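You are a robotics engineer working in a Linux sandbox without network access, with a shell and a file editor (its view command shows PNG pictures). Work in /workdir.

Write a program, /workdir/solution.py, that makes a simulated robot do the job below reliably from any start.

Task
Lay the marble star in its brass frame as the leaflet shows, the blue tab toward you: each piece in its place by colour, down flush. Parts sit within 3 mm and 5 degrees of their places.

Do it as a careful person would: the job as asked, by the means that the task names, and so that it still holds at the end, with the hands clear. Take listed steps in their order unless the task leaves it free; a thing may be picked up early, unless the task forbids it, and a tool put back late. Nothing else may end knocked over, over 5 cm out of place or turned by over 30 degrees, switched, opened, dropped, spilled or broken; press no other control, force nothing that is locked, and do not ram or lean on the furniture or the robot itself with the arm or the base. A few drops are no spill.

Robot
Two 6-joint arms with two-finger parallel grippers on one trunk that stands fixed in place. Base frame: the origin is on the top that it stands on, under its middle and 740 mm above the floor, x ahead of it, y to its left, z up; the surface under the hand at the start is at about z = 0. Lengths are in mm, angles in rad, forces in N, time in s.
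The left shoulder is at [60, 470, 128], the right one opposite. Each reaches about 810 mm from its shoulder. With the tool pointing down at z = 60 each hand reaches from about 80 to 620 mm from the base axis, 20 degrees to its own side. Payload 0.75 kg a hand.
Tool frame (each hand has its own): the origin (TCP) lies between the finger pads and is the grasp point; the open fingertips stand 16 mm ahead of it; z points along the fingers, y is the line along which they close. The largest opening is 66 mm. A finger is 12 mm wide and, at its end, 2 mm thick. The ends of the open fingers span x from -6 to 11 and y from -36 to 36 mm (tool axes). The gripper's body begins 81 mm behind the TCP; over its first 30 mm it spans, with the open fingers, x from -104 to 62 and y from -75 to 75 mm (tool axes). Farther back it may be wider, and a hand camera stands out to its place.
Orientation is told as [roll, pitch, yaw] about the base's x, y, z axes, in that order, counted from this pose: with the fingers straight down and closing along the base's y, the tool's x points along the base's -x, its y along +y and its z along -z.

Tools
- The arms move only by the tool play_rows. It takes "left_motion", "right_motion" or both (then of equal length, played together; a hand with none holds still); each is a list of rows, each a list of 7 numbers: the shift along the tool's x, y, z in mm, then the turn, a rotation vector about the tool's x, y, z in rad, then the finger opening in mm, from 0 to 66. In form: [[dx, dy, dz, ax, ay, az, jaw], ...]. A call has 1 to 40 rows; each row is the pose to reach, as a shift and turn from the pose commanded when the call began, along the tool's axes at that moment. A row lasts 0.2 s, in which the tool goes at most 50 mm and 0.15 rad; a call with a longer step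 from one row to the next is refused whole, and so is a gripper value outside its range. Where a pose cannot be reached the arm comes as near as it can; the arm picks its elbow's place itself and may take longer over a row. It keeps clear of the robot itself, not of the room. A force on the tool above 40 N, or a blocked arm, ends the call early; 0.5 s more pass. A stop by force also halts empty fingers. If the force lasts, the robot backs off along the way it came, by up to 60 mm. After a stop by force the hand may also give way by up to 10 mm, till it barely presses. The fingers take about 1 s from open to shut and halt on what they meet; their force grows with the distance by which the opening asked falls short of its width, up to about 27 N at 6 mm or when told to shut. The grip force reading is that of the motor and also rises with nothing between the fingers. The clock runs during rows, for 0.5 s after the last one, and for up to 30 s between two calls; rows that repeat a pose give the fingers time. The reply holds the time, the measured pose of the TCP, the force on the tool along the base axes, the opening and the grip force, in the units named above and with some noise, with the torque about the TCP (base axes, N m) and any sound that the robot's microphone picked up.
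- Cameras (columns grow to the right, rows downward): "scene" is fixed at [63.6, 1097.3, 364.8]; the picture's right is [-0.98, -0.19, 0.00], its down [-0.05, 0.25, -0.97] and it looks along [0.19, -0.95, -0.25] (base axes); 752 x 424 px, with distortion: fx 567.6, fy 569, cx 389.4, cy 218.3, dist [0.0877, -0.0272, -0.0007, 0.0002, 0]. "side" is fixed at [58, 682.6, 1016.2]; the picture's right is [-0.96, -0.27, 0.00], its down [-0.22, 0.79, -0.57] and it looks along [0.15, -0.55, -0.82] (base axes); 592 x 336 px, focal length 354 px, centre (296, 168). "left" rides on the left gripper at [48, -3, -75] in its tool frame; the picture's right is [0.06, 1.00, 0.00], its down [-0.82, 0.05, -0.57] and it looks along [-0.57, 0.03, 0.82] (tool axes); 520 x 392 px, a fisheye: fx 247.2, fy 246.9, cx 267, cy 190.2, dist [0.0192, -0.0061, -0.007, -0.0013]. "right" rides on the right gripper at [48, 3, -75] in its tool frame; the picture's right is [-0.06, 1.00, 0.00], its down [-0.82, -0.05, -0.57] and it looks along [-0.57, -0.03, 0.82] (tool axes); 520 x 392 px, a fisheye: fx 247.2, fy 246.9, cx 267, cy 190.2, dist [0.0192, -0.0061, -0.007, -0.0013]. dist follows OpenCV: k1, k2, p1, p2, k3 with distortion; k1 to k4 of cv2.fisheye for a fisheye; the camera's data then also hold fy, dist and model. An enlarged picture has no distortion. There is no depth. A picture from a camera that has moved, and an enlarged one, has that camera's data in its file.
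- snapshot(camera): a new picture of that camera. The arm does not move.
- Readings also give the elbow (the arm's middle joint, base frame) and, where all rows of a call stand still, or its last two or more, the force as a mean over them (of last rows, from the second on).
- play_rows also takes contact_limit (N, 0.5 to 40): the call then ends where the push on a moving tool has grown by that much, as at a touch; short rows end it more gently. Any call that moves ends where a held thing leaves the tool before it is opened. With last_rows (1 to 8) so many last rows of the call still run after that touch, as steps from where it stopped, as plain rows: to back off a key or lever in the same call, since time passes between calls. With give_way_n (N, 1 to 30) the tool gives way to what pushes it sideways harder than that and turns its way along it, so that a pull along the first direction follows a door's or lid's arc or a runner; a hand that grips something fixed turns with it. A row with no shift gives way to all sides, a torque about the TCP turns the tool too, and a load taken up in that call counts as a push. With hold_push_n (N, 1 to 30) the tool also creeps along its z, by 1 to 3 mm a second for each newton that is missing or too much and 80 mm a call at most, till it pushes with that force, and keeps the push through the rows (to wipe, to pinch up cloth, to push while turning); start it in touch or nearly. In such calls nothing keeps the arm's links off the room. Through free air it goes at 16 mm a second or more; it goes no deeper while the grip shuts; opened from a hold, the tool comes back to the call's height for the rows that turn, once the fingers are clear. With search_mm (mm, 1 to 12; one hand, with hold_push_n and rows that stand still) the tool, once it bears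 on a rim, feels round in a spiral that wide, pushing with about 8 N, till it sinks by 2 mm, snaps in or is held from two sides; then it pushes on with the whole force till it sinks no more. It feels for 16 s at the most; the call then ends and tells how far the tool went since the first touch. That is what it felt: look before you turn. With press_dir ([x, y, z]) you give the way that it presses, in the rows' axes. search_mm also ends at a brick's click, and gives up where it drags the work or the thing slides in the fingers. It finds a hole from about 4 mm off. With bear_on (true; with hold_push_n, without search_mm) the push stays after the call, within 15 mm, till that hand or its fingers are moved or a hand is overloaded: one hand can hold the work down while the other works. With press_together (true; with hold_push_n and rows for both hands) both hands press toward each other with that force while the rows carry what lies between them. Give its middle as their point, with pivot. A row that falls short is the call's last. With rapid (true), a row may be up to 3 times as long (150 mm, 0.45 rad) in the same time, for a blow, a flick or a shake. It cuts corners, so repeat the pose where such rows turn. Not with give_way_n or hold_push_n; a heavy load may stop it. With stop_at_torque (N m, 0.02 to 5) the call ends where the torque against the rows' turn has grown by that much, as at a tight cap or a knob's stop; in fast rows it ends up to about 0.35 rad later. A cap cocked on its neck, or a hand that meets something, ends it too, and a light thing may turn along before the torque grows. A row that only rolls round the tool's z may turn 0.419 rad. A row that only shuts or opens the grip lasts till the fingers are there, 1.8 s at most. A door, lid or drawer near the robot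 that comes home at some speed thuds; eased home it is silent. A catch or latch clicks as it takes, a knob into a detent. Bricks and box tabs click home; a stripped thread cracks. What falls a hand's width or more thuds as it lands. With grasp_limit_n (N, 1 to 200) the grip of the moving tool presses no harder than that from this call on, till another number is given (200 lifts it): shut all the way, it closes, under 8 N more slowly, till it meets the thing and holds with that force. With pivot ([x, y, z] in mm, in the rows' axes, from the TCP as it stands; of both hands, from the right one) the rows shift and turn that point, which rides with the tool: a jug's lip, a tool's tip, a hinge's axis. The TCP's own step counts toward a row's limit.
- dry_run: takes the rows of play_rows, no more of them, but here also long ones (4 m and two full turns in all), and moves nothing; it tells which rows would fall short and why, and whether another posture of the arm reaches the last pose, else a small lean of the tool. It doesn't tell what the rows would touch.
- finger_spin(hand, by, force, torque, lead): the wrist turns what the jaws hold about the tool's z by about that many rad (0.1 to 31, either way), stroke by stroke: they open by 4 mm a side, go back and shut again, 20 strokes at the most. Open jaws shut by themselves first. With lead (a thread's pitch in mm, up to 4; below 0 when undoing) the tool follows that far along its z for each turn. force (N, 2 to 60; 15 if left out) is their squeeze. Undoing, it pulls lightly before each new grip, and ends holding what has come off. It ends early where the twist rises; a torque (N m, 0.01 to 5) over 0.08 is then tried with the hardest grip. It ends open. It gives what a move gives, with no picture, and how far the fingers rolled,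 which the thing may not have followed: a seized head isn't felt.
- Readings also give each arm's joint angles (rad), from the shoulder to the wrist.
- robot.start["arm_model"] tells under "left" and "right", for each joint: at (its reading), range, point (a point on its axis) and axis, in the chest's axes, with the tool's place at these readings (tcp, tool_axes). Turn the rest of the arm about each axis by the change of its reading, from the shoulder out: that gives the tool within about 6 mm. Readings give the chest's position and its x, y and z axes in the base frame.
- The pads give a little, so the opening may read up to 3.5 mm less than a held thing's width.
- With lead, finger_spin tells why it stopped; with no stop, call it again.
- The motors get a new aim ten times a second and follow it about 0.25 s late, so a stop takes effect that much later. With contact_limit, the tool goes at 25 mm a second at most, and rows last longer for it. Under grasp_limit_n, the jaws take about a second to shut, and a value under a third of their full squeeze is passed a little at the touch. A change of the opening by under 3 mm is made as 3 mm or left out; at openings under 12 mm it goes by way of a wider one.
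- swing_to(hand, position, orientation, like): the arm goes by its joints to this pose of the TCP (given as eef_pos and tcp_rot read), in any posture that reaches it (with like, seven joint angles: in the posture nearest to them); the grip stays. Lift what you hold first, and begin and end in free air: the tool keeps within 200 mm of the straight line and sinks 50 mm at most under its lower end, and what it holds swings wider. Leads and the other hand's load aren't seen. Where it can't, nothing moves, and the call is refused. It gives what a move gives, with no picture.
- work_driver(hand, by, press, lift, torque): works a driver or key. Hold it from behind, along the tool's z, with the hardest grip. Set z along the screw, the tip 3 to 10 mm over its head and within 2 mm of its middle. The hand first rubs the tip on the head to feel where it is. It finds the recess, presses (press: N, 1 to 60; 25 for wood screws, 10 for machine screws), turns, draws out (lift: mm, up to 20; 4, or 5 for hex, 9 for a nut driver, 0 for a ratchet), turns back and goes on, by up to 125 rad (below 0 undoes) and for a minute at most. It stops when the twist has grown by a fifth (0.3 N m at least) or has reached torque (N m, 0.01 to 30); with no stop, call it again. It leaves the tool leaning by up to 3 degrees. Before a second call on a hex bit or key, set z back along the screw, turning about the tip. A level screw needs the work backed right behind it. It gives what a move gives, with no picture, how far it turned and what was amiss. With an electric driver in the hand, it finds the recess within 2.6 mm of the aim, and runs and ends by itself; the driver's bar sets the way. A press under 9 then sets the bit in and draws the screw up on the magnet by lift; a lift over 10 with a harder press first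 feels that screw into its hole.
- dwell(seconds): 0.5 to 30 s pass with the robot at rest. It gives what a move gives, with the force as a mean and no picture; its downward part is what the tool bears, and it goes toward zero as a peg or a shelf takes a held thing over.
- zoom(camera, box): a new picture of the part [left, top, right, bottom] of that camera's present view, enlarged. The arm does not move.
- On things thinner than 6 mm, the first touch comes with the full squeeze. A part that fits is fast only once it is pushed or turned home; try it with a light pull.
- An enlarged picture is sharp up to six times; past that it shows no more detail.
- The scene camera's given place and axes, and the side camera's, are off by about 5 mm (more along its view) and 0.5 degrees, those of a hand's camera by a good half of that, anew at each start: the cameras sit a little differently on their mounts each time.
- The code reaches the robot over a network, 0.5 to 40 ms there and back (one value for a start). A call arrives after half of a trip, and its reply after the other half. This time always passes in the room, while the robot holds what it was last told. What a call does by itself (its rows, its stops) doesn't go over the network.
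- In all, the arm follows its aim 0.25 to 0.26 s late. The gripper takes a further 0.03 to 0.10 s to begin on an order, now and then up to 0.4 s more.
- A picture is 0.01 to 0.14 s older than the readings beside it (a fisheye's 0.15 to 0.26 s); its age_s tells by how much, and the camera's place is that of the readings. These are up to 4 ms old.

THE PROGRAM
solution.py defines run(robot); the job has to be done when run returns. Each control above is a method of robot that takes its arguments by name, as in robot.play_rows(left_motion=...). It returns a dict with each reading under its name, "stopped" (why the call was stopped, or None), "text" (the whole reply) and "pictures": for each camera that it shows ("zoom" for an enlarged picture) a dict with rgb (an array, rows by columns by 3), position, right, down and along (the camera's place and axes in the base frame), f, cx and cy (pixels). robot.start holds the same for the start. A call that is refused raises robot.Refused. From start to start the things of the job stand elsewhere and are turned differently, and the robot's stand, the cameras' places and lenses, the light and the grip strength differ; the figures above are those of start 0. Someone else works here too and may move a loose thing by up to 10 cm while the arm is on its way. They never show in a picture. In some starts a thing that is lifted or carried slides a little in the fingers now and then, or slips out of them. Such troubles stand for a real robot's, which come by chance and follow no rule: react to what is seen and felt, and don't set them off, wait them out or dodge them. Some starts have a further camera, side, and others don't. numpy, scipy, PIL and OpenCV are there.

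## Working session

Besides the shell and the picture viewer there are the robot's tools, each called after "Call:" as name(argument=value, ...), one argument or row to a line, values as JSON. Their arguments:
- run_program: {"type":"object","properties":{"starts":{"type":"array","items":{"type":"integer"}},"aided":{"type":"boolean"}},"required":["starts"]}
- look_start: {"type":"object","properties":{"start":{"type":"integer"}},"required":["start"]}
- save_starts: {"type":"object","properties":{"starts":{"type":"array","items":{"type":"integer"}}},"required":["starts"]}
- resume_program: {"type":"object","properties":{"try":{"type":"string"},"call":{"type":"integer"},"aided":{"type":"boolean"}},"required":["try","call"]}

Start 0 reads:
t: 0.0
left_eef_pos: [395.5, 470.3, 203.2]
left_tcp_rot: [-0.002, 0.014, -0.002]
left_ft_force: [-0.3, -0.3, 0.5]
left_torque: [-0.01, 0.02, -0.01]
left_finger_gap: 66.0
left_grip_force: 0.1
left_joint angles: [-0.002, -0.066, 0.0, 1.731, 0.002, 1.491, -0.005]
left_elbow: [100.0, 470.0, 431.0]
right_eef_pos: [308.8, -282.3, 335.2]
right_tcp_rot: [-0.01, 0.01, 0.002]
right_ft_force: [0.4, 0.3, 0.3]
right_torque: [0.03, -0.04, 0.0]
right_finger_gap: 66.0
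right_grip_force: 0.2
right_joint angles: [0.648, -0.087, 0.0, 1.309, -0.002, 1.937, 0.644]
right_elbow: [86.0, -450.1, 432.0]
chest position: [0.0, 0.1, 128.2]
chest axes: [[1.0, -0.0002, 0.0], [0.0002, 1.0, 0.0], [0.0, 0.0, 1.0]]
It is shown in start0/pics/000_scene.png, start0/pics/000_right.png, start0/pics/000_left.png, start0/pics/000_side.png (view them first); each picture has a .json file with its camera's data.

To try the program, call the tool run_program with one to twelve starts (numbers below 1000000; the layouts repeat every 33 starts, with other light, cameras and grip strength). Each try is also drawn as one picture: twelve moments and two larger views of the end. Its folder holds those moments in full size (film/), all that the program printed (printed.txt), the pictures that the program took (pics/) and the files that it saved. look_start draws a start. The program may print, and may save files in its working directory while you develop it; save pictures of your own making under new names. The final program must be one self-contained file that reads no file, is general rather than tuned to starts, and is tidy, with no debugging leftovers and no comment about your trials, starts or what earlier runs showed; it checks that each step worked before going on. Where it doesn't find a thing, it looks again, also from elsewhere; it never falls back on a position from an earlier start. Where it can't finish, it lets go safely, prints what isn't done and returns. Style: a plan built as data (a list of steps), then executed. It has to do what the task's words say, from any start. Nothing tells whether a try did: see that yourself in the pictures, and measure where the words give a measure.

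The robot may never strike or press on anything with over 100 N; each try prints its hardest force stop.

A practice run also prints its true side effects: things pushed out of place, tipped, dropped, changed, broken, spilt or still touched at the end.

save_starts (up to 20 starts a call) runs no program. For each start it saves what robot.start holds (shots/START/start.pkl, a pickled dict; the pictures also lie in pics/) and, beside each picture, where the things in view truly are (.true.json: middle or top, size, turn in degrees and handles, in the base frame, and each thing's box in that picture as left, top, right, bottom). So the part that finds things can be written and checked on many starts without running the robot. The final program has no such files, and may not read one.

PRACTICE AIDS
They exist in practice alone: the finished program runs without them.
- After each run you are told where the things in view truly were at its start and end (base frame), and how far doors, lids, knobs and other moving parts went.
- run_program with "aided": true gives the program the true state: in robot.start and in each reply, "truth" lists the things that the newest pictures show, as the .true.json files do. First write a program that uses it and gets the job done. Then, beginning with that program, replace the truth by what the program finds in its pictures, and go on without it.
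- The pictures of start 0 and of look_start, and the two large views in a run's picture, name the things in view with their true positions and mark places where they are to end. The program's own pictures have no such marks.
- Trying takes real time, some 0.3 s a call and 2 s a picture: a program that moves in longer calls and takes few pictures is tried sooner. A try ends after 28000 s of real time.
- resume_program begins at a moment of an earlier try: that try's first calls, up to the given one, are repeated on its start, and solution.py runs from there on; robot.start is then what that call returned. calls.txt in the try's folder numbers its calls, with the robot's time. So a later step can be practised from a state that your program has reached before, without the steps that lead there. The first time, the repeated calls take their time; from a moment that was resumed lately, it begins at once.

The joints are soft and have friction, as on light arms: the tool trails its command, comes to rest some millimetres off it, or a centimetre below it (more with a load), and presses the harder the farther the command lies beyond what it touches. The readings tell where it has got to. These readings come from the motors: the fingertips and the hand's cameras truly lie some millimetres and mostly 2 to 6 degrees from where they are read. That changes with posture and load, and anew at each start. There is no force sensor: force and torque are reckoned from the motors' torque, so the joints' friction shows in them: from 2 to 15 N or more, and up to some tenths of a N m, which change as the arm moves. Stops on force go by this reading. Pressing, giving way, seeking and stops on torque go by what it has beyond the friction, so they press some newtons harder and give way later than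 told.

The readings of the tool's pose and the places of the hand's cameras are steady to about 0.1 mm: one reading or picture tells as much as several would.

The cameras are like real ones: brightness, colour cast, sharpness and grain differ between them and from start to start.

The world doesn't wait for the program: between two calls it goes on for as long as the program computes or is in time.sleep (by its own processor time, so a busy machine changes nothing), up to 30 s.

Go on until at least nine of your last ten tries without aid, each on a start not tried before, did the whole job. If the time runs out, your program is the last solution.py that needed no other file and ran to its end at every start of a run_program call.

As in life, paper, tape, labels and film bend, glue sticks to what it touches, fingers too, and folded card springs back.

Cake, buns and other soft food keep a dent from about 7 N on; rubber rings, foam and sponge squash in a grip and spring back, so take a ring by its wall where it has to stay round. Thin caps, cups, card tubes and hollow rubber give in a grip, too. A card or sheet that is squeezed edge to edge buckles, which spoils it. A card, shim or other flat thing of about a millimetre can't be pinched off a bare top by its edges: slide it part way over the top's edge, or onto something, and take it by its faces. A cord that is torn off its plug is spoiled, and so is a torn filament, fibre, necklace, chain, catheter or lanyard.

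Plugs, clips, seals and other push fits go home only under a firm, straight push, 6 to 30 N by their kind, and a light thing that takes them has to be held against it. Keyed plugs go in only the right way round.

```bash
cd /workdir; ls -laR . | head -50; for f in start0/pics/*.json; do echo $f; cat $f; echo; done; nproc; free -g; python3 -c "import cv2, scipy, numpy; print(cv2.__version__, scipy.__version__, numpy.__version__)"; python3 --version
```

```text
.:
total 16
drwxr-xr-x  4 agent agent 4096 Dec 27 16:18 .
drwxr-xr-x 22 root  root  4096 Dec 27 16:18 ..
drwxr-xr-x  2 agent agent 4096 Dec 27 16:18 pics
drwxr-xr-x  3 agent agent 4096 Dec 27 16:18 start0

./pics:
total 8
drwxr-xr-x 2 agent agent 4096 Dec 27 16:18 .
drwxr-xr-x 4 agent agent 4096 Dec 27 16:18 ..

./start0:
total 12
drwxr-xr-x 3 agent agent 4096 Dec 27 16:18 .
drwxr-xr-x 4 agent agent 4096 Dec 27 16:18 ..
drwxr-xr-x 2 agent agent 4096 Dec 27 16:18 pics

./start0/pics:
total 1408
drwxr-xr-x 2 agent agent   4096 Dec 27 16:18 .
drwxr-xr-x 3 agent agent   4096 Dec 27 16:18 ..
-rw-r--r-- 1 agent agent    272 Jan  1  1970 000_left.json
-rw-r--r-- 1 agent agent 261998 Jan  1  1970 000_left.png
-rw-r--r-- 1 agent agent    275 Jan  1  1970 000_right.json
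-rw-r--r-- 1 agent agent 318564 Jan  1  1970 000_right.png
-rw-r--r-- 1 agent agent    273 Jan  1  1970 000_scene.json
-rw-r--r-- 1 agent agent 483827 Jan  1  1970 000_scene.png
-rw-r--r-- 1 agent agent    196 Jan  1  1970 000_side.json
-rw-r--r-- 1 agent agent 348023 Jan  1  1970 000_side.png
start0/pics/000_left.json
{"position": [349.1, 467.3, 278.8], "right": [-0.0579, 0.9983, -0.001], "down": [0.8241, 0.0484, 0.5643], "along": [0.5635, 0.0319, -0.8256], "f": 247.2, "cx": 267.0, "cy": 190.2, "fy": 246.9, "dist": [0.0192, -0.0061, -0.007, -0.0013], "model": "fisheye", "age_s": 0.248}
start0/pics/000_right.json
{"position": [261.4, -278.3, 410.7], "right": [0.0588, 0.9982, -0.0108], "down": [0.8221, -0.0423, 0.5678], "along": [0.5663, -0.0424, -0.8231], "f": 247.2, "cx": 267.0, "cy": 190.2, "fy": 246.9, "dist": [0.0192, -0.0061, -0.007, -0.0013], "model": "fisheye", "age_s": 0.206}
start0/pics/000_scene.json
{"position": [63.6, 1097.3, 364.8], "right": [-0.981, -0.1938, 0.0], "down": [-0.0492, 0.2491, -0.9672], "along": [0.1875, -0.9489, -0.254], "f": 567.6, "cx": 389.4, "cy": 218.3, "fy": 569.0, "dist": [0.0877, -0.0272, -0.0007, 0.0002, 0], "model": "radial", "age_s": 0.087}
start0/pics/000_side.json
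{"position": [58.0, 682.6, 1016.2], "right": [-0.9625, -0.2713, 0.0], "down": [-0.2235, 0.7927, -0.5672], "along": [0.1539, -0.5459, -0.8236], "f": 353.6, "cx": 296.0, "cy": 168.0, "age_s": 0.089}
2
               total        used        free      shared  buff/cache   available
Mem:               3           0           3           0           0           3
Swap:              0           0           0
4.12.0 1.16.1 2.3.5
Python 3.13.15
```

View /workdir/start0/pics/000_scene.png

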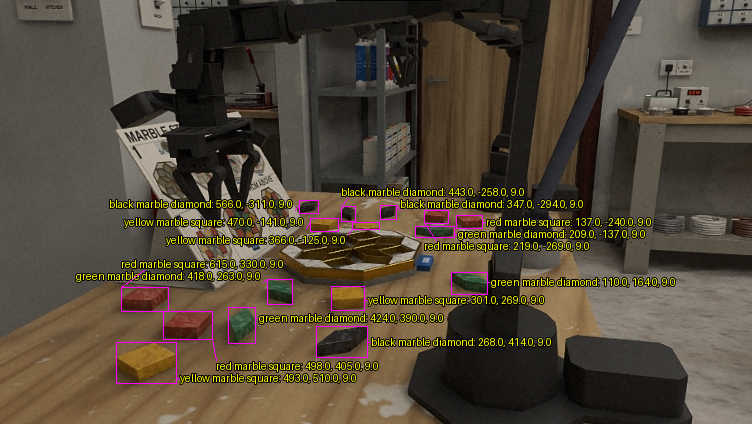

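View /workdir/start0/pics/000_right.png

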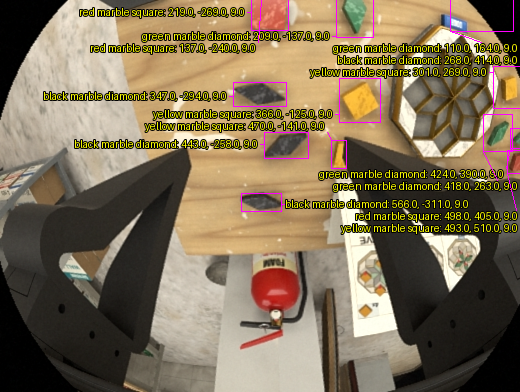

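View /workdir/start0/pics/000_left.png

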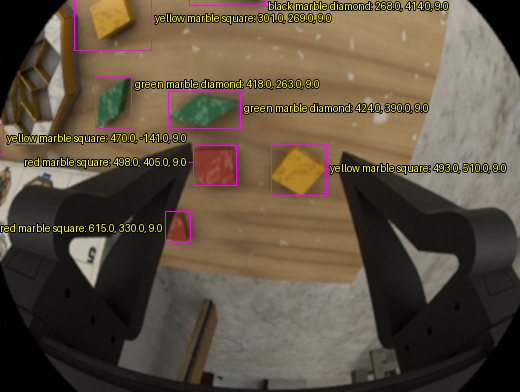

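View /workdir/start0/pics/000_side.png

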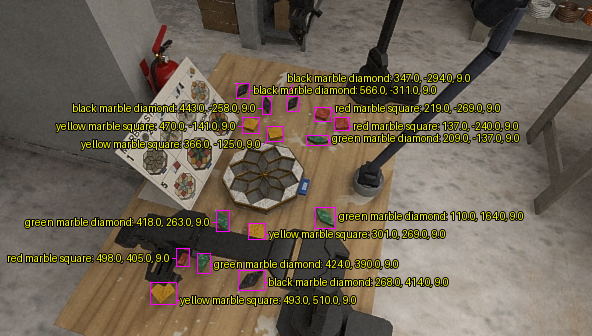

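Call:
save_starts(
  starts=[0,1,2,3,4,5,6,7,8,9,10,11,12,13,14,15,16,17,18,19],
)

```text
shots/0: start.pkl, pics/000_scene.true.json, pics/000_right.true.json, pics/000_left.true.json, pics/000_side.true.json
shots/1: start.pkl, pics/000_scene.true.json, pics/000_right.true.json, pics/000_left.true.json, pics/000_side.true.json
shots/2: start.pkl, pics/000_scene.true.json, pics/000_right.true.json, pics/000_left.true.json, pics/000_side.true.json
shots/3: start.pkl, pics/000_scene.true.json, pics/000_right.true.json, pics/000_left.true.json, pics/000_side.true.json
shots/4: start.pkl, pics/000_scene.true.json, pics/000_right.true.json, pics/000_left.true.json, pics/000_side.true.json
shots/5: start.pkl, pics/000_scene.true.json, pics/000_right.true.json, pics/000_left.true.json, pics/000_side.true.json
shots/6: start.pkl, pics/000_scene.true.json, pics/000_right.true.json, pics/000_left.true.json, pics/000_side.true.json
shots/7: start.pkl, pics/000_scene.true.json, pics/000_right.true.json, pics/000_left.true.json, pics/000_side.true.json
shots/8: start.pkl, pics/000_scene.true.json, pics/000_right.true.json, pics/000_left.true.json, pics/000_side.true.json
shots/9: start.pkl, pics/000_scene.true.json, pics/000_right.true.json, pics/000_left.true.json, pics/000_side.true.json
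shots/10: start.pkl, pics/000_scene.true.json, pics/000_right.true.json, pics/000_left.true.json, pics/000_side.true.json
shots/11: start.pkl, pics/000_scene.true.json, pics/000_right.true.json, pics/000_left.true.json, pics/000_side.true.json
shots/12: start.pkl, pics/000_scene.true.json, pics/000_right.true.json, pics/000_left.true.json, pics/000_side.true.json
shots/13: start.pkl, pics/000_scene.true.json, pics/000_right.true.json, pics/000_left.true.json, pics/000_side.true.json
shots/14: start.pkl, pics/000_scene.true.json, pics/000_right.true.json, pics/000_left.true.json, pics/000_side.true.json
shots/15: start.pkl, pics/000_scene.true.json, pics/000_right.true.json, pics/000_left.true.json, pics/000_side.true.json
shots/16: start.pkl, pics/000_scene.true.json, pics/000_right.true.json, pics/000_left.true.json, pics/000_side.true.json
shots/17: start.pkl, pics/000_scene.true.json, pics/000_right.true.json, pics/000_left.true.json, pics/000_side.true.json
shots/18: start.pkl, pics/000_scene.true.json, pics/000_right.true.json, pics/000_left.true.json, pics/000_side.true.json
shots/19: start.pkl, pics/000_scene.true.json, pics/000_right.true.json, pics/000_left.true.json, pics/000_side.true.json
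```

```bash
cd /workdir; ls shots/0 shots/0/pics; cat shots/0/pics/000_side.true.json; echo; python3 -c "
import pickle
s=pickle.load(open('shots/0/start.pkl','rb'))
for k,v in s.items():
    if k=='pictures':
        for c,p in v.items(): print(c,{a:(b if a!='rgb' else b.shape) for a,b in p.items()})
    else: print(k,repr(v))
"; for i in $(seq 0 19); do ls shots/$i/pics | grep png | tr '\n' ' '; echo; done
```

```text
shots/0:
pics
start.pkl

shots/0/pics:
000_left.json
000_left.png
000_left.true.json
000_right.json
000_right.png
000_right.true.json
000_scene.json
000_scene.png
000_scene.true.json
000_side.json
000_side.png
000_side.true.json
{"time_s": 0.0, "things": [{"name": "green marble diamond", "centre": [110.0, 164.0, 9.0], "size": [85.0, 36.0, 18.0], "yaw": 148.0, "tilt": 0, "foot_top_z": [0.0, 18.0], "box": [315, 207, 335, 228]}, {"name": "black marble diamond", "centre": [566.0, -311.0, 9.0], "size": [85.0, 36.0, 18.0], "yaw": -105.0, "tilt": 0, "foot_top_z": [0.0, 18.0], "box": [236, 83, 249, 98]}, {"name": "green marble diamond", "centre": [424.0, 390.0, 9.0], "size": [85.0, 36.0, 18.0], "yaw": -76.0, "tilt": 0, "foot_top_z": [0.0, 18.0], "box": [197, 253, 210, 273]}, {"name": "black marble diamond", "centre": [347.0, -294.0, 9.0], "size": [85.0, 36.0, 18.0], "yaw": -107.0, "tilt": 0, "foot_top_z": [0.0, 18.0], "box": [287, 96, 298, 111]}, {"name": "green marble diamond", "centre": [418.0, 263.0, 9.0], "size": [85.0, 36.0, 18.0], "yaw": -41.0, "tilt": 0, "foot_top_z": [0.0, 18.0], "box": [216, 210, 229, 231]}, {"name": "black marble diamond", "centre": [443.0, -258.0, 9.0], "size": [85.0, 36.0, 18.0], "yaw": 114.0, "tilt": 0, "foot_top_z": [0.0, 18.0], "box": [262, 96, 271, 114]}, {"name": "green marble diamond", "centre": [209.0, -137.0, 9.0], "size": [85.0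, 36.0, 18.0], "yaw": -176.0, "tilt": 0, "foot_top_z": [0.0, 18.0], "box": [306, 135, 328, 145]}, {"name": "black marble diamond", "centre": [268.0, 414.0, 9.0], "size": [85.0, 36.0, 18.0], "yaw": 52.0, "tilt": 0, "foot_top_z": [0.0, 18.0], "box": [238, 270, 264, 290]}, {"name": "yellow marble square", "centre": [301.0, 269.0, 9.0], "size": [49.0, 49.0, 18.0], "yaw": -160.0, "tilt": 0, "foot_top_z": [0.0, 18.0], "box": [248, 223, 265, 239]}, {"name": "red marble square", "centre": [137.0, -240.0, 9.0], "size": [49.0, 49.0, 18.0], "yaw": 21.0, "tilt": 0, "foot_top_z": [0.0, 18.0], "box": [334, 117, 349, 130]}, {"name": "yellow marble square", "centre": [366.0, -125.0, 9.0], "size": [49.0, 49.0, 18.0], "yaw": -58.0, "tilt": 0, "foot_top_z": [0.0, 18.0], "box": [267, 126, 283, 141]}, {"name": "red marble square", "centre": [498.0, 405.0, 9.0], "size": [49.0, 49.0, 18.0], "yaw": -85.0, "tilt": 0, "foot_top_z": [0.0, 18.0], "box": [176, 248, 189, 266]}, {"name": "yellow marble square", "centre": [470.0, -141.0, 9.0], "size": [49.0, 49.0, 18.0], "yaw": -98.0, "tilt": 0, "foot_top_z": [0.0, 18.0], "box": [242, 117, 259, 133]}, {"name": "red marble square", "centre": [615.0, 330.0, 9.0], "size": [49.0, 49.0, 18.0], "yaw": 94.0, "tilt": 0, "foot_top_z": [0.0, 18.0]}, {"name": "yellow marble square", "centre": [493.0, 510.0, 9.0], "size": [49.0, 49.0, 18.0], "yaw": 62.0, "tilt": 0, "foot_top_z": [0.0, 18.0], "box": [150, 282, 176, 304]}, {"name": "red marble square", "centre": [219.0, -269.0, 9.0], "size": [49.0, 49.0, 18.0], "yaw": -97.0, "tilt": 0, "foot_top_z": [0.0, 18.0], "box": [314, 107, 331, 121]}]}
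stopped None
text 't: 0.0\nleft_eef_pos: [395.5, 470.3, 203.2]\nleft_tcp_rot: [-0.002, 0.014, -0.002]\nleft_ft_force: [-0.3, -0.3, 0.5]\nleft_torque: [-0.01, 0.02, -0.01]\nleft_finger_gap: 66.0\nleft_grip_force: 0.1\nleft_joint angles: [-0.002, -0.066, 0.0, 1.731, 0.002, 1.491, -0.005]\nleft_elbow: [100.0, 470.0, 431.0]\nright_eef_pos: [308.8, -282.3, 335.2]\nright_tcp_rot: [-0.01, 0.01, 0.002]\nright_ft_force: [0.4, 0.3, 0.3]\nright_torque: [0.03, -0.04, 0.0]\nright_finger_gap: 66.0\nright_grip_force: 0.2\nright_joint angles: [0.648, -0.087, 0.0, 1.309, -0.002, 1.937, 0.644]\nright_elbow: [86.0, -450.1, 432.0]\nchest position: [0.0, 0.1, 128.2]\nchest axes: [[1.0, -0.0002, 0.0], [0.0002, 1.0, 0.0], [0.0, 0.0, 1.0]]'
t 0.0
left_eef_pos [395.5, 470.3, 203.2]
left_tcp_rot [-0.002, 0.014, -0.002]
left_ft_force [-0.3, -0.3, 0.5]
left_torque [-0.01, 0.02, -0.01]
left_finger_gap 66.0
left_grip_force 0.1
left_joint angles [-0.002, -0.066, 0.0, 1.731, 0.002, 1.491, -0.005]
left_elbow [100.0, 470.0, 431.0]
right_eef_pos [308.8, -282.3, 335.2]
right_tcp_rot [-0.01, 0.01, 0.002]
right_ft_force [0.4, 0.3, 0.3]
right_torque [0.03, -0.04, 0.0]
right_finger_gap 66.0
right_grip_force 0.2
right_joint angles [0.648, -0.087, 0.0, 1.309, -0.002, 1.937, 0.644]
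right_elbow [86.0, -450.1, 432.0]
chest position [0.0, 0.1, 128.2]
chest axes [[1.0, -0.0002, 0.0], [0.0002, 1.0, 0.0], [0.0, 0.0, 1.0]]
scene {'position': array([  63.6, 1097.3,  364.8]), 'right': array([-0.981 , -0.1938,  0.    ]), 'down': array([-0.0492,  0.2491, -0.9672]), 'along': array([ 0.1875, -0.9489, -0.254 ]), 'f': 567.6, 'cx': 389.4, 'cy': 218.3, 'fy': 569.0, 'dist': array([ 0.0877, -0.0272, -0.0007,  0.0002,  0.    ]), 'model': 'radial', 'age_s': 0.087, 'rgb': (424, 752, 3)}
right {'position': array([ 261.4, -278.3,  410.7]), 'right': array([ 0.0588,  0.9982, -0.0108]), 'down': array([ 0.8221, -0.0423,  0.5678]), 'along': array([ 0.5663, -0.0424, -0.8231]), 'f': 247.2, 'cx': 267.0, 'cy': 190.2, 'fy': 246.9, 'dist': array([ 0.0192, -0.0061, -0.007 , -0.0013]), 'model': 'fisheye', 'age_s': 0.206, 'rgb': (392, 520, 3)}
left {'position': array([349.1, 467.3, 278.8]), 'right': array([-0.0579,  0.9983, -0.001 ]), 'down': array([0.8241, 0.0484, 0.5643]), 'along': array([ 0.5635,  0.0319, -0.8256]), 'f': 247.2, 'cx': 267.0, 'cy': 190.2, 'fy': 246.9, 'dist': array([ 0.0192, -0.0061, -0.007 , -0.0013]), 'model': 'fisheye', 'age_s': 0.248, 'rgb': (392, 520, 3)}
side {'position': array([  58. ,  682.6, 1016.2]), 'right': array([-0.9625, -0.2713,  0.    ]), 'down': array([-0.2235,  0.7927, -0.5672]), 'along': array([ 0.1539, -0.5459, -0.8236]), 'f': 353.6, 'cx': 296.0, 'cy': 168.0, 'age_s': 0.089, 'rgb': (336, 592, 3)}
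arm_model {'left': {'at': [-0.00244, -0.0658, 0.0, 1.73172, 0.00122, 1.49086, -0.00471], 'range': [[-3.05433, 3.05433], [-1.81514, 1.22173], [0.0, 0.0], [0.03491, 3.10669], [-3.05433, 3.05433], [-1.8326, 2.19911], [-3.05433, 3.05433]], 'point': [[60.0, 470.0, -48.0], [60.0, 470.0, 0.0], [60.0, 470.0, 0.0], [99.7, 470.1, 303.3], [298.8, 470.6, 284.3], [398.3, 470.9, 274.8], [396.8, 470.7, 170.1]], 'axis': [[0.0, 0.0, -1.0], [-0.0025, 1.0, 0.0], [0.0, 0.0, 0.0], [-0.0025, 1.0, 0.0], [-0.9955, -0.0025, 0.0949], [-0.0026, 1.0, -0.0012], [0.0152, 0.0013, 0.9999]], 'slides': [False, False, False, False, False, False, False], 'tcp': [395.4, 470.6, 75.1], 'tool_axes': [[-0.9999, 0.0013, 0.0144], [0.0012, 1.0, -0.0013], [-0.0144, -0.0013, -0.9999]]}, 'right': {'at': [0.64717, -0.08814, 0.0, 1.3083, -0.00087, 1.93662, 0.64385], 'range': [[-3.05433, 3.05433], [-1.81514, 1.22173], [0.0, 0.0], [0.03491, 3.10669], [-3.05433, 3.05433], [-1.8326, 2.19911], [-3.05433, 3.05433]], 'point': [[60.0, -470.0, -48.0], [60.0, -470.0, 0.0], [60.0, -470.0, 0.0], [86.3, -450.1, 304.1], [236.1, -336.9, 372.8], [311.1, -280.3, 407.1], [309.9, -281.3, 302.4]], 'axis': [[0.0, 0.0, 1.0], [-0.6029, 0.7978, 0.0], [0.0, 0.0, 0.0], [-0.6029, 0.7978, 0.0], [0.7493, 0.5662, 0.3433], [-0.6026, 0.798, -0.0009], [-0.0117, -0.0099, -0.9999]], 'slides': [False, False, False, False, False, False, False], 'tcp': [308.8, -282.3, 207.4], 'tool_axes': [[-0.9999, -0.002, 0.0109], [-0.0021, 0.9999, -0.0099], [-0.0109, -0.0099, -0.9999]]}}
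000_left.png 000_right.png 000_scene.png 000_side.png 
000_left.png 000_right.png 000_scene.png 000_side.png 
000_left.png 000_right.png 000_scene.png 000_side.png 
000_left.png 000_right.png 000_scene.png 000_side.png 
000_left.png 000_right.png 000_scene.png 000_side.png 
000_left.png 000_right.png 000_scene.png 000_side.png 
000_left.png 000_right.png 000_scene.png 000_side.png 
000_left.png 000_right.png 000_scene.png 000_side.png 
000_left.png 000_right.png 000_scene.png 000_side.png 
000_left.png 000_right.png 000_scene.png 000_side.png 
000_left.png 000_right.png 000_scene.png 000_side.png 
000_left.png 000_right.png 000_scene.png 000_side.png 
000_left.png 000_right.png 000_scene.png 000_side.png 
000_left.png 000_right.png 000_scene.png 000_side.png 
000_left.png 000_right.png 000_scene.png 000_side.png 
000_left.png 000_right.png 000_scene.png 000_side.png 
000_left.png 000_right.png 000_scene.png 000_side.png 
000_left.png 000_right.png 000_scene.png 000_side.png 
000_left.png 000_right.png 000_scene.png 000_side.png 
000_left.png 000_right.png 000_scene.png 000_side.png 
```

Call:
save_starts(
  starts=[20,21,22,23,24,25,26,27,28,29,30,31,32],
)

```text
shots/20: start.pkl, pics/000_scene.true.json, pics/000_right.true.json, pics/000_left.true.json, pics/000_side.true.json
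shots/21: start.pkl, pics/000_scene.true.json, pics/000_right.true.json, pics/000_left.true.json, pics/000_side.true.json
shots/22: start.pkl, pics/000_scene.true.json, pics/000_right.true.json, pics/000_left.true.json, pics/000_side.true.json
shots/23: start.pkl, pics/000_scene.true.json, pics/000_right.true.json, pics/000_left.true.json, pics/000_side.true.json
shots/24: start.pkl, pics/000_scene.true.json, pics/000_right.true.json, pics/000_left.true.json, pics/000_side.true.json
shots/25: start.pkl, pics/000_scene.true.json, pics/000_right.true.json, pics/000_left.true.json, pics/000_side.true.json
shots/26: start.pkl, pics/000_scene.true.json, pics/000_right.true.json, pics/000_left.true.json, pics/000_side.true.json
shots/27: start.pkl, pics/000_scene.true.json, pics/000_right.true.json, pics/000_left.true.json, pics/000_side.true.json
shots/28: start.pkl, pics/000_scene.true.json, pics/000_right.true.json, pics/000_left.true.json, pics/000_side.true.json
shots/29: start.pkl, pics/000_scene.true.json, pics/000_right.true.json, pics/000_left.true.json, pics/000_side.true.json
shots/30: start.pkl, pics/000_scene.true.json, pics/000_right.true.json, pics/000_left.true.json, pics/000_side.true.json
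shots/31: start.pkl, pics/000_scene.true.json, pics/000_right.true.json, pics/000_left.true.json, pics/000_side.true.json
shots/32: start.pkl, pics/000_scene.true.json, pics/000_right.true.json, pics/000_left.true.json, pics/000_side.true.json
```

```bash
cd /workdir; mkdir -p view; python3 -c "
import pickle, numpy as np, cv2
from PIL import Image
ims=[]
for i in range(12):
    s=pickle.load(open(f'shots/{i}/start.pkl','rb'))
    im=s['pictures']['side']['rgb']
    print(i,{c:(p['rgb'].shape, np.round(p['position']),p['f']) for c,p in s['pictures'].items()}, s['left_eef_pos'], s['right_eef_pos'])
    ims.append(cv2.resize(im,(592,336)))
Image.fromarray(np.vstack([np.hstack(ims[r*3:r*3+3]) for r in range(4)])).save('view/sides.png')
"
```

```text
0 {'scene': ((424, 752, 3), array([  64., 1097.,  365.]), 567.6), 'right': ((392, 520, 3), array([ 261., -278.,  411.]), 247.2), 'left': ((392, 520, 3), array([349., 467., 279.]), 247.2), 'side': ((336, 592, 3), array([  58.,  683., 1016.]), 353.6)} [395.5, 470.3, 203.2] [308.8, -282.3, 335.2]
1 {'scene': ((424, 752, 3), array([  205., -1004.,   372.]), 567.6), 'right': ((392, 520, 3), array([ 293., -442.,  395.]), 247.2), 'left': ((392, 520, 3), array([349., 468., 279.]), 247.2), 'side': ((336, 592, 3), array([-205.,  564.,  933.]), 355.4)} [395.4, 470.8, 203.3] [339.7, -444.6, 319.2]
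2 {'scene': ((424, 752, 3), array([-308.,  867.,  519.]), 567.6), 'right': ((392, 520, 3), array([ 323., -419.,  324.]), 247.2), 'left': ((392, 520, 3), array([242., -11., 288.]), 247.2), 'side': ((336, 592, 3), array([1057.,  214., 1228.]), 461.6)} [288.6, -6.4, 213.0] [369.8, -422.2, 248.3]
3 {'scene': ((424, 752, 3), array([ 40., 994., 509.]), 567.6), 'right': ((392, 520, 3), array([ 283., -419.,  417.]), 247.2), 'left': ((392, 520, 3), array([349., 466., 279.]), 247.2), 'side': ((336, 592, 3), array([-473.,  893.,  977.]), 461.6)} [395.4, 469.2, 203.3] [330.0, -422.8, 341.5]
4 {'scene': ((424, 752, 3), array([ 837., -702.,  559.]), 456.3), 'right': ((392, 520, 3), array([ 264., -334.,  383.]), 247.2), 'left': ((392, 520, 3), array([241., -12., 288.]), 247.2), 'side': ((336, 592, 3), array([-315.,  830., 1134.]), 461.6)} [288.7, -8.4, 213.4] [310.3, -338.2, 308.1]
5 {'scene': ((424, 752, 3), array([-440., 1584.,  662.]), 567.6), 'right': ((392, 520, 3), array([ 299., -471.,  350.]), 247.2), 'left': ((392, 520, 3), array([350., 467., 345.]), 247.2), 'side': ((336, 592, 3), array([-368., 1144., 1412.]), 461.6)} [397.0, 469.5, 268.7] [345.5, -474.7, 274.6]
6 {'scene': ((424, 752, 3), array([ -146., -1223.,   495.]), 567.6), 'right': ((392, 520, 3), array([ 251., -184.,  345.]), 247.2), 'left': ((392, 520, 3), array([295.,  80., 289.]), 247.2), 'side': ((336, 592, 3), array([987., 154., 810.]), 350.9)} [341.6, 84.0, 214.0] [298.9, -188.3, 270.0]
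7 {'scene': ((424, 752, 3), array([ -92., 1226.,  602.]), 567.6), 'right': ((392, 520, 3), array([ 240., -343.,  417.]), 247.2), 'left': ((392, 520, 3), array([349., 466., 279.]), 247.2), 'side': ((336, 592, 3), array([998.,  18., 845.]), 378.1)} [395.6, 469.3, 203.2] [287.4, -346.3, 341.4]
8 {'scene': ((424, 752, 3), array([853., 868., 577.]), 457.6), 'right': ((392, 520, 3), array([ 277., -260.,  330.]), 247.2), 'left': ((392, 520, 3), array([305.,  23., 289.]), 247.2), 'side': ((336, 592, 3), array([-92., 800., 813.]), 389.5)} [352.0, 26.6, 213.9] [324.0, -263.7, 254.3]
9 {'scene': ((424, 752, 3), array([  373., -1241.,   369.]), 567.6), 'right': ((392, 520, 3), array([ 277., -261.,  344.]), 247.2), 'left': ((392, 520, 3), array([241.,   1., 289.]), 247.2), 'side': ((336, 592, 3), array([-304., -469.,  768.]), 461.6)} [287.6, 4.3, 213.6] [324.0, -264.6, 268.5]
10 {'scene': ((424, 752, 3), array([ -258., -1161.,   594.]), 567.6), 'right': ((392, 520, 3), array([ 341., -450.,  346.]), 247.2), 'left': ((392, 520, 3), array([240.,  15., 312.]), 247.2), 'side': ((336, 592, 3), array([-353.,  745., 1183.]), 461.6)} [287.5, 19.4, 236.8] [387.1, -452.8, 269.7]
11 {'scene': ((424, 752, 3), array([  57., -994.,  460.]), 558.3), 'right': ((392, 520, 3), array([ 260., -454.,  358.]), 247.2), 'left': ((392, 520, 3), array([351., 468., 353.]), 247.2), 'side': ((336, 592, 3), array([-174.,  445.,  986.]), 356.5)} [396.9, 470.6, 277.4] [308.3, -456.0, 283.6]
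```

View /workdir/view/sides.png

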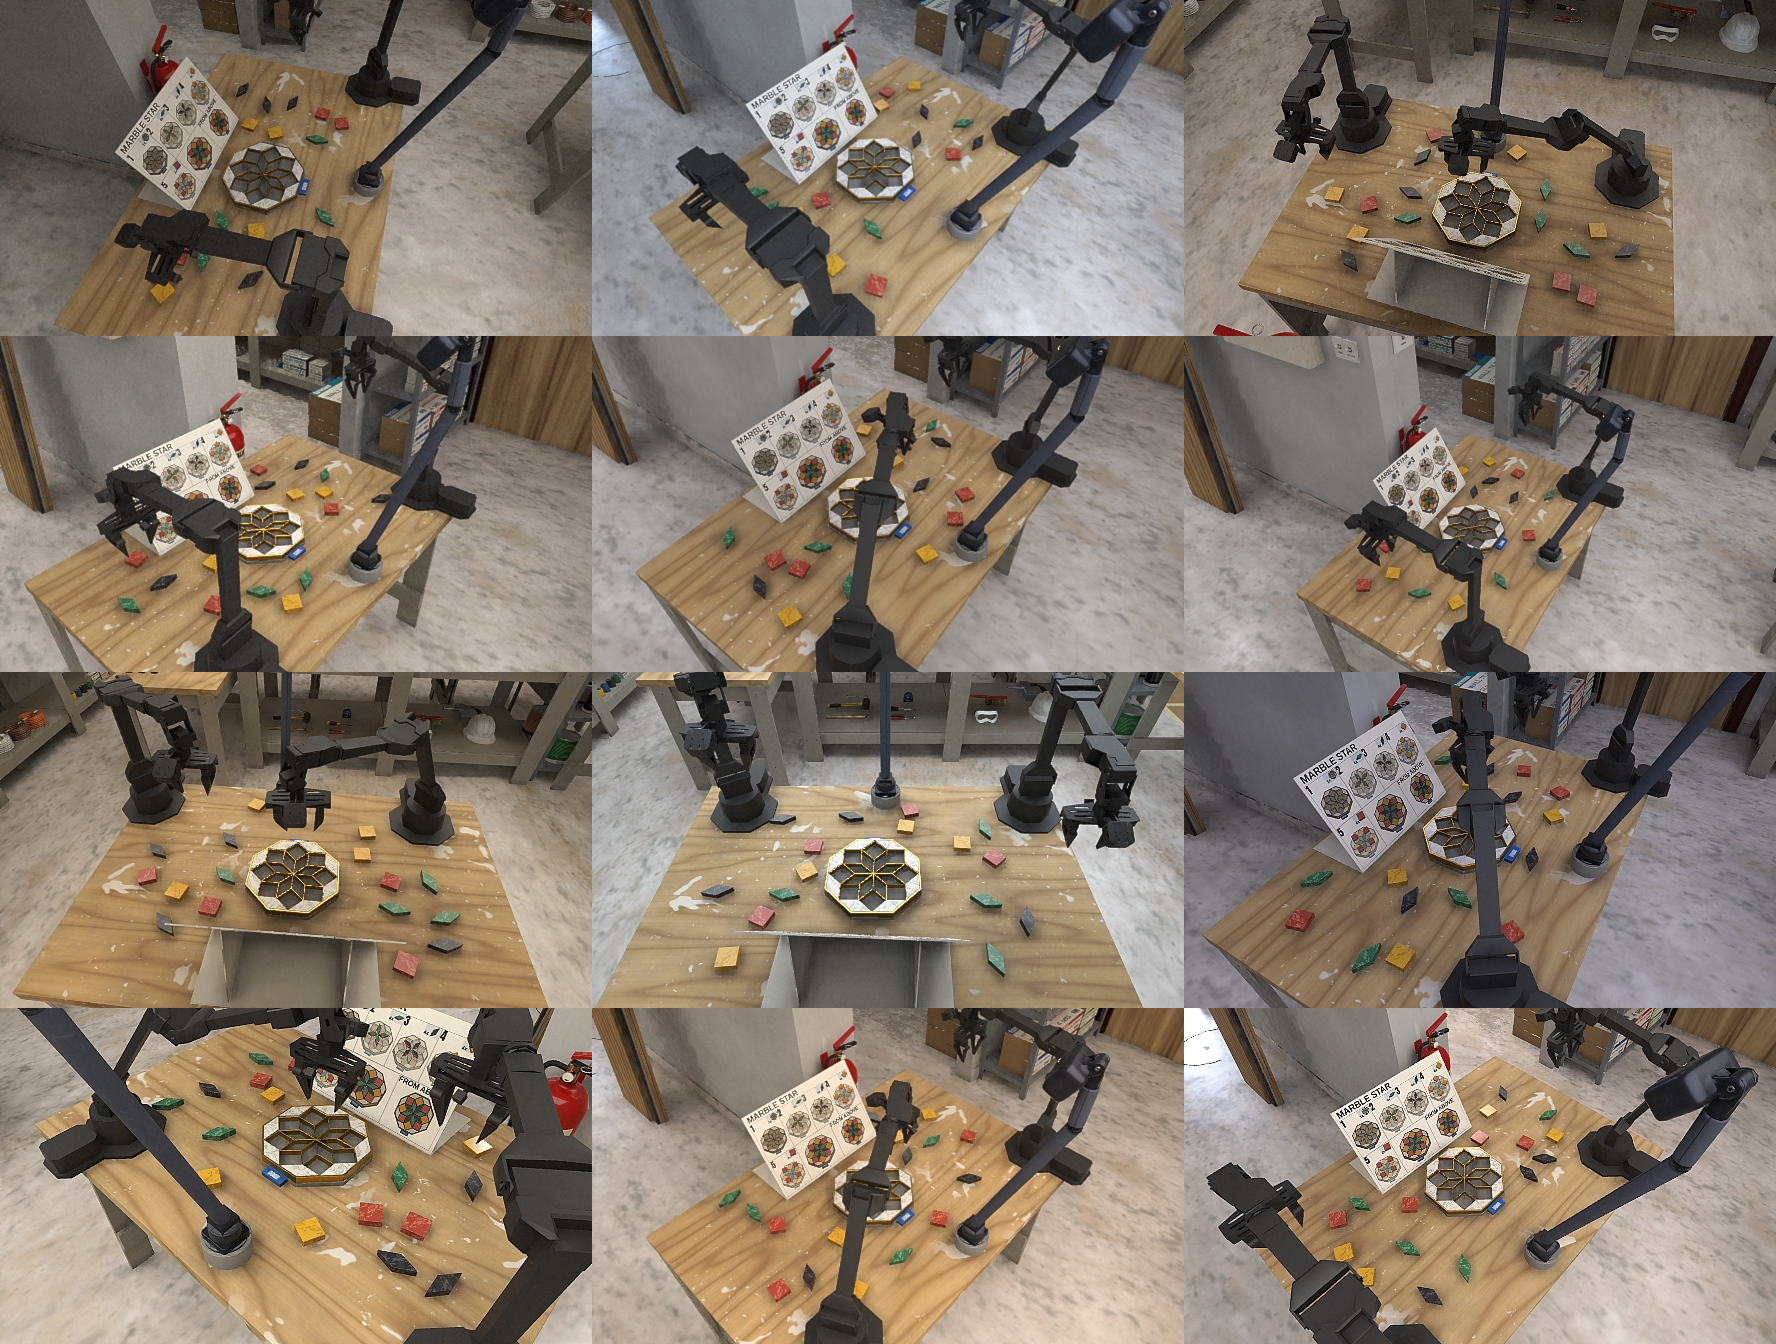

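```bash
cd /workdir; python3 -c "
import pickle, numpy as np, json, glob
allp=[]
for i in range(33):
    s=pickle.load(open(f'shots/{i}/start.pkl','rb'))
    th={}
    for f in glob.glob(f'shots/{i}/pics/*.true.json'):
        for t in json.load(open(f))['things']:
            th[(t['name'],tuple(t['centre']))]=t
    names={}
    for (n,c) in th: names[n]=names.get(n,0)+1
    P=np.array([c for n,c in th])
    D=np.linalg.norm(P[:,None,:2]-P[None,:,:2],axis=2)+np.eye(len(P))*1e3
    print(i,list(s['pictures']),len(th),sorted(names.values()), 'x',P[:,0].min(),P[:,0].max(),'y',P[:,1].min(),P[:,1].max(),'z',set(P[:,2]),'mind',D.min().round(), s['chest position'], set(tuple(t['size']) for t in th.values()))
    allp+=list(P)
print(set(n for n,c in th))
import matplotlib
" 2>&1 | tail -40
```

```text
Traceback (most recent call last):
  File "<string>", line 17, in <module>
    import matplotlib
ModuleNotFoundError: No module named 'matplotlib'
0 ['scene', 'right', 'left', 'side'] 16 [4, 4, 4, 4] x 110.0 615.0 y -311.0 510.0 z {np.float64(9.0)} mind 76.0 [0.0, 0.1, 128.2] {(85.0, 36.0, 18.0), (49.0, 49.0, 18.0)}
1 ['scene', 'right', 'left', 'side'] 16 [4, 4, 4, 4] x 67.0 594.0 y -427.0 462.0 z {np.float64(9.0)} mind 89.0 [-0.1, 0.0, 128.0] {(85.0, 36.0, 18.0), (49.0, 49.0, 18.0)}
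2 ['scene', 'right', 'left', 'side'] 16 [4, 4, 4, 4] x 24.0 549.0 y -438.0 483.0 z {np.float64(9.0)} mind 77.0 [0.1, -0.0, 127.9] {(85.0, 36.0, 18.0), (49.0, 49.0, 18.0)}
3 ['scene', 'right', 'left', 'side'] 16 [4, 4, 4, 4] x 81.0 621.0 y -343.0 527.0 z {np.float64(9.0)} mind 97.0 [0.1, -0.0, 128.0] {(85.0, 36.0, 18.0), (49.0, 49.0, 18.0)}
4 ['scene', 'right', 'left', 'side'] 16 [4, 4, 4, 4] x 90.0 613.0 y -423.0 499.0 z {np.float64(9.0)} mind 81.0 [0.1, -0.2, 127.9] {(85.0, 36.0, 18.0), (49.0, 49.0, 18.0)}
5 ['scene', 'right', 'left', 'side'] 16 [4, 4, 4, 4] x 113.0 591.0 y -412.0 468.0 z {np.float64(9.0)} mind 110.0 [-0.1, 0.0, 128.0] {(85.0, 36.0, 18.0), (49.0, 49.0, 18.0)}
6 ['scene', 'right', 'left', 'side'] 16 [4, 4, 4, 4] x 34.0 577.0 y -365.0 482.0 z {np.float64(9.0)} mind 81.0 [0.0, 0.0, 127.9] {(85.0, 36.0, 18.0), (49.0, 49.0, 18.0)}
7 ['scene', 'right', 'left', 'side'] 16 [4, 4, 4, 4] x 65.0 588.0 y -453.0 365.0 z {np.float64(9.0)} mind 79.0 [0.2, 0.0, 128.1] {(85.0, 36.0, 18.0), (49.0, 49.0, 18.0)}
8 ['scene', 'right', 'left', 'side'] 16 [4, 4, 4, 4] x 92.0 637.0 y -328.0 528.0 z {np.float64(9.0)} mind 77.0 [-0.1, 0.1, 128.0] {(85.0, 36.0, 18.0), (49.0, 49.0, 18.0)}
9 ['scene', 'right', 'left', 'side'] 16 [4, 4, 4, 4] x 94.0 600.0 y -360.0 470.0 z {np.float64(9.0)} mind 79.0 [0.1, -0.0, 128.0] {(85.0, 36.0, 18.0), (49.0, 49.0, 18.0)}
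10 ['scene', 'right', 'left', 'side'] 16 [4, 4, 4, 4] x 115.0 670.0 y -363.0 501.0 z {np.float64(9.0)} mind 90.0 [-0.1, 0.1, 127.9] {(85.0, 36.0, 18.0), (49.0, 49.0, 18.0)}
11 ['scene', 'right', 'left', 'side'] 16 [4, 4, 4, 4] x 129.0 539.0 y -474.0 396.0 z {np.float64(9.0)} mind 78.0 [0.1, 0.1, 128.1] {(85.0, 36.0, 18.0), (49.0, 49.0, 18.0)}
12 ['scene', 'right', 'left', 'side'] 16 [4, 4, 4, 4] x 46.0 547.0 y -351.0 517.0 z {np.float64(9.0)} mind 76.0 [-0.1, 0.0, 128.0] {(85.0, 36.0, 18.0), (49.0, 49.0, 18.0)}
13 ['scene', 'right', 'left', 'side'] 16 [4, 4, 4, 4] x 75.0 656.0 y -437.0 342.0 z {np.float64(9.0)} mind 78.0 [0.1, 0.2, 127.9] {(85.0, 36.0, 18.0), (49.0, 49.0, 18.0)}
14 ['scene', 'right', 'left', 'side'] 16 [4, 4, 4, 4] x 68.0 672.0 y -381.0 526.0 z {np.float64(9.0)} mind 89.0 [-0.1, 0.1, 127.9] {(85.0, 36.0, 18.0), (49.0, 49.0, 18.0)}
15 ['scene', 'right', 'left', 'side'] 16 [4, 4, 4, 4] x 48.0 635.0 y -349.0 508.0 z {np.float64(9.0)} mind 85.0 [0.0, -0.1, 127.9] {(85.0, 36.0, 18.0), (49.0, 49.0, 18.0)}
16 ['scene', 'right', 'left', 'side'] 16 [4, 4, 4, 4] x 65.0 570.0 y -458.0 463.0 z {np.float64(9.0)} mind 87.0 [-0.0, -0.1, 128.0] {(85.0, 36.0, 18.0), (49.0, 49.0, 18.0)}
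17 ['scene', 'right', 'left', 'side'] 16 [4, 4, 4, 4] x 87.0 632.0 y -498.0 410.0 z {np.float64(9.0)} mind 83.0 [0.1, 0.0, 128.0] {(85.0, 36.0, 18.0), (49.0, 49.0, 18.0)}
18 ['scene', 'right', 'left', 'side'] 16 [4, 4, 4, 4] x 73.0 608.0 y -370.0 546.0 z {np.float64(9.0)} mind 107.0 [-0.1, -0.0, 128.1] {(85.0, 36.0, 18.0), (49.0, 49.0, 18.0)}
19 ['scene', 'right', 'left', 'side'] 16 [4, 4, 4, 4] x 80.0 592.0 y -335.0 453.0 z {np.float64(9.0)} mind 82.0 [0.1, 0.1, 128.0] {(85.0, 36.0, 18.0), (49.0, 49.0, 18.0)}
20 ['scene', 'right', 'left', 'side'] 16 [4, 4, 4, 4] x 90.0 590.0 y -352.0 468.0 z {np.float64(9.0)} mind 92.0 [-0.0, -0.2, 128.0] {(85.0, 36.0, 18.0), (49.0, 49.0, 18.0)}
21 ['scene', 'right', 'left', 'side'] 16 [4, 4, 4, 4] x 89.0 605.0 y -486.0 431.0 z {np.float64(9.0)} mind 85.0 [-0.0, 0.0, 128.1] {(85.0, 36.0, 18.0), (49.0, 49.0, 18.0)}
22 ['scene', 'right', 'left', 'side'] 16 [4, 4, 4, 4] x 100.0 620.0 y -430.0 426.0 z {np.float64(9.0)} mind 86.0 [0.1, 0.0, 128.1] {(85.0, 36.0, 18.0), (49.0, 49.0, 18.0)}
23 ['scene', 'right', 'left', 'side'] 16 [4, 4, 4, 4] x 176.0 625.0 y -450.0 357.0 z {np.float64(9.0)} mind 87.0 [-0.1, -0.2, 128.1] {(85.0, 36.0, 18.0), (49.0, 49.0, 18.0)}
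24 ['scene', 'right', 'left', 'side'] 16 [4, 4, 4, 4] x 108.0 616.0 y -330.0 501.0 z {np.float64(9.0)} mind 79.0 [0.1, -0.1, 128.0] {(85.0, 36.0, 18.0), (49.0, 49.0, 18.0)}
25 ['scene', 'right', 'left', 'side'] 16 [4, 4, 4, 4] x 88.0 660.0 y -371.0 503.0 z {np.float64(9.0)} mind 80.0 [0.0, 0.1, 128.0] {(85.0, 36.0, 18.0), (49.0, 49.0, 18.0)}
26 ['scene', 'right', 'left', 'side'] 16 [4, 4, 4, 4] x 59.0 612.0 y -352.0 471.0 z {np.float64(9.0)} mind 76.0 [-0.1, -0.0, 128.0] {(85.0, 36.0, 18.0), (49.0, 49.0, 18.0)}
27 ['scene', 'right', 'left', 'side'] 16 [4, 4, 4, 4] x 23.0 578.0 y -357.0 520.0 z {np.float64(9.0)} mind 94.0 [-0.0, 0.0, 128.2] {(85.0, 36.0, 18.0), (49.0, 49.0, 18.0)}
28 ['scene', 'right', 'left', 'side'] 16 [4, 4, 4, 4] x 80.0 631.0 y -498.0 368.0 z {np.float64(9.0)} mind 68.0 [0.0, -0.1, 127.9] {(85.0, 36.0, 18.0), (49.0, 49.0, 18.0)}
29 ['scene', 'right', 'left', 'side'] 16 [4, 4, 4, 4] x 91.0 639.0 y -435.0 400.0 z {np.float64(9.0)} mind 79.0 [0.2, -0.1, 128.0] {(85.0, 36.0, 18.0), (49.0, 49.0, 18.0)}
30 ['scene', 'right', 'left', 'side'] 16 [4, 4, 4, 4] x 81.0 626.0 y -387.0 541.0 z {np.float64(9.0)} mind 101.0 [0.1, 0.1, 127.8] {(85.0, 36.0, 18.0), (49.0, 49.0, 18.0)}
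31 ['scene', 'right', 'left', 'side'] 16 [4, 4, 4, 4] x 137.0 614.0 y -323.0 500.0 z {np.float64(9.0)} mind 74.0 [0.0, -0.1, 128.2] {(85.0, 36.0, 18.0), (49.0, 49.0, 18.0)}
32 ['scene', 'right', 'left', 'side'] 16 [4, 4, 4, 4] x 59.0 620.0 y -329.0 508.0 z {np.float64(9.0)} mind 83.0 [-0.1, -0.1, 128.0] {(85.0, 36.0, 18.0), (49.0, 49.0, 18.0)}
{'black marble diamond', 'red marble square', 'green marble diamond', 'yellow marble square'}
```

```bash
cd /workdir; cat > solution.py <<'E'
import numpy as np
def run(robot):
    print([m for m in dir(robot) if not m.startswith('_')])
    print(robot.start.get('truth'))
    r=robot.zoom(camera='side', box=[110,50,250,215])
    print(r['text']); print({k:v for k,v in r['pictures']['zoom'].items() if k!='rgb'}, r['pictures']['zoom']['rgb'].shape)
    r=robot.zoom(camera='side', box=[215,130,320,220])
    r=robot.zoom(camera='scene', box=[275,200,440,300])
    r=robot.zoom(camera='right', box=[380,10,520,170])
    print(r['text']); print({k:v for k,v in r['pictures']['zoom'].items() if k!='rgb'}, r['pictures']['zoom']['rgb'].shape)
E
```

```text
(no output)
```

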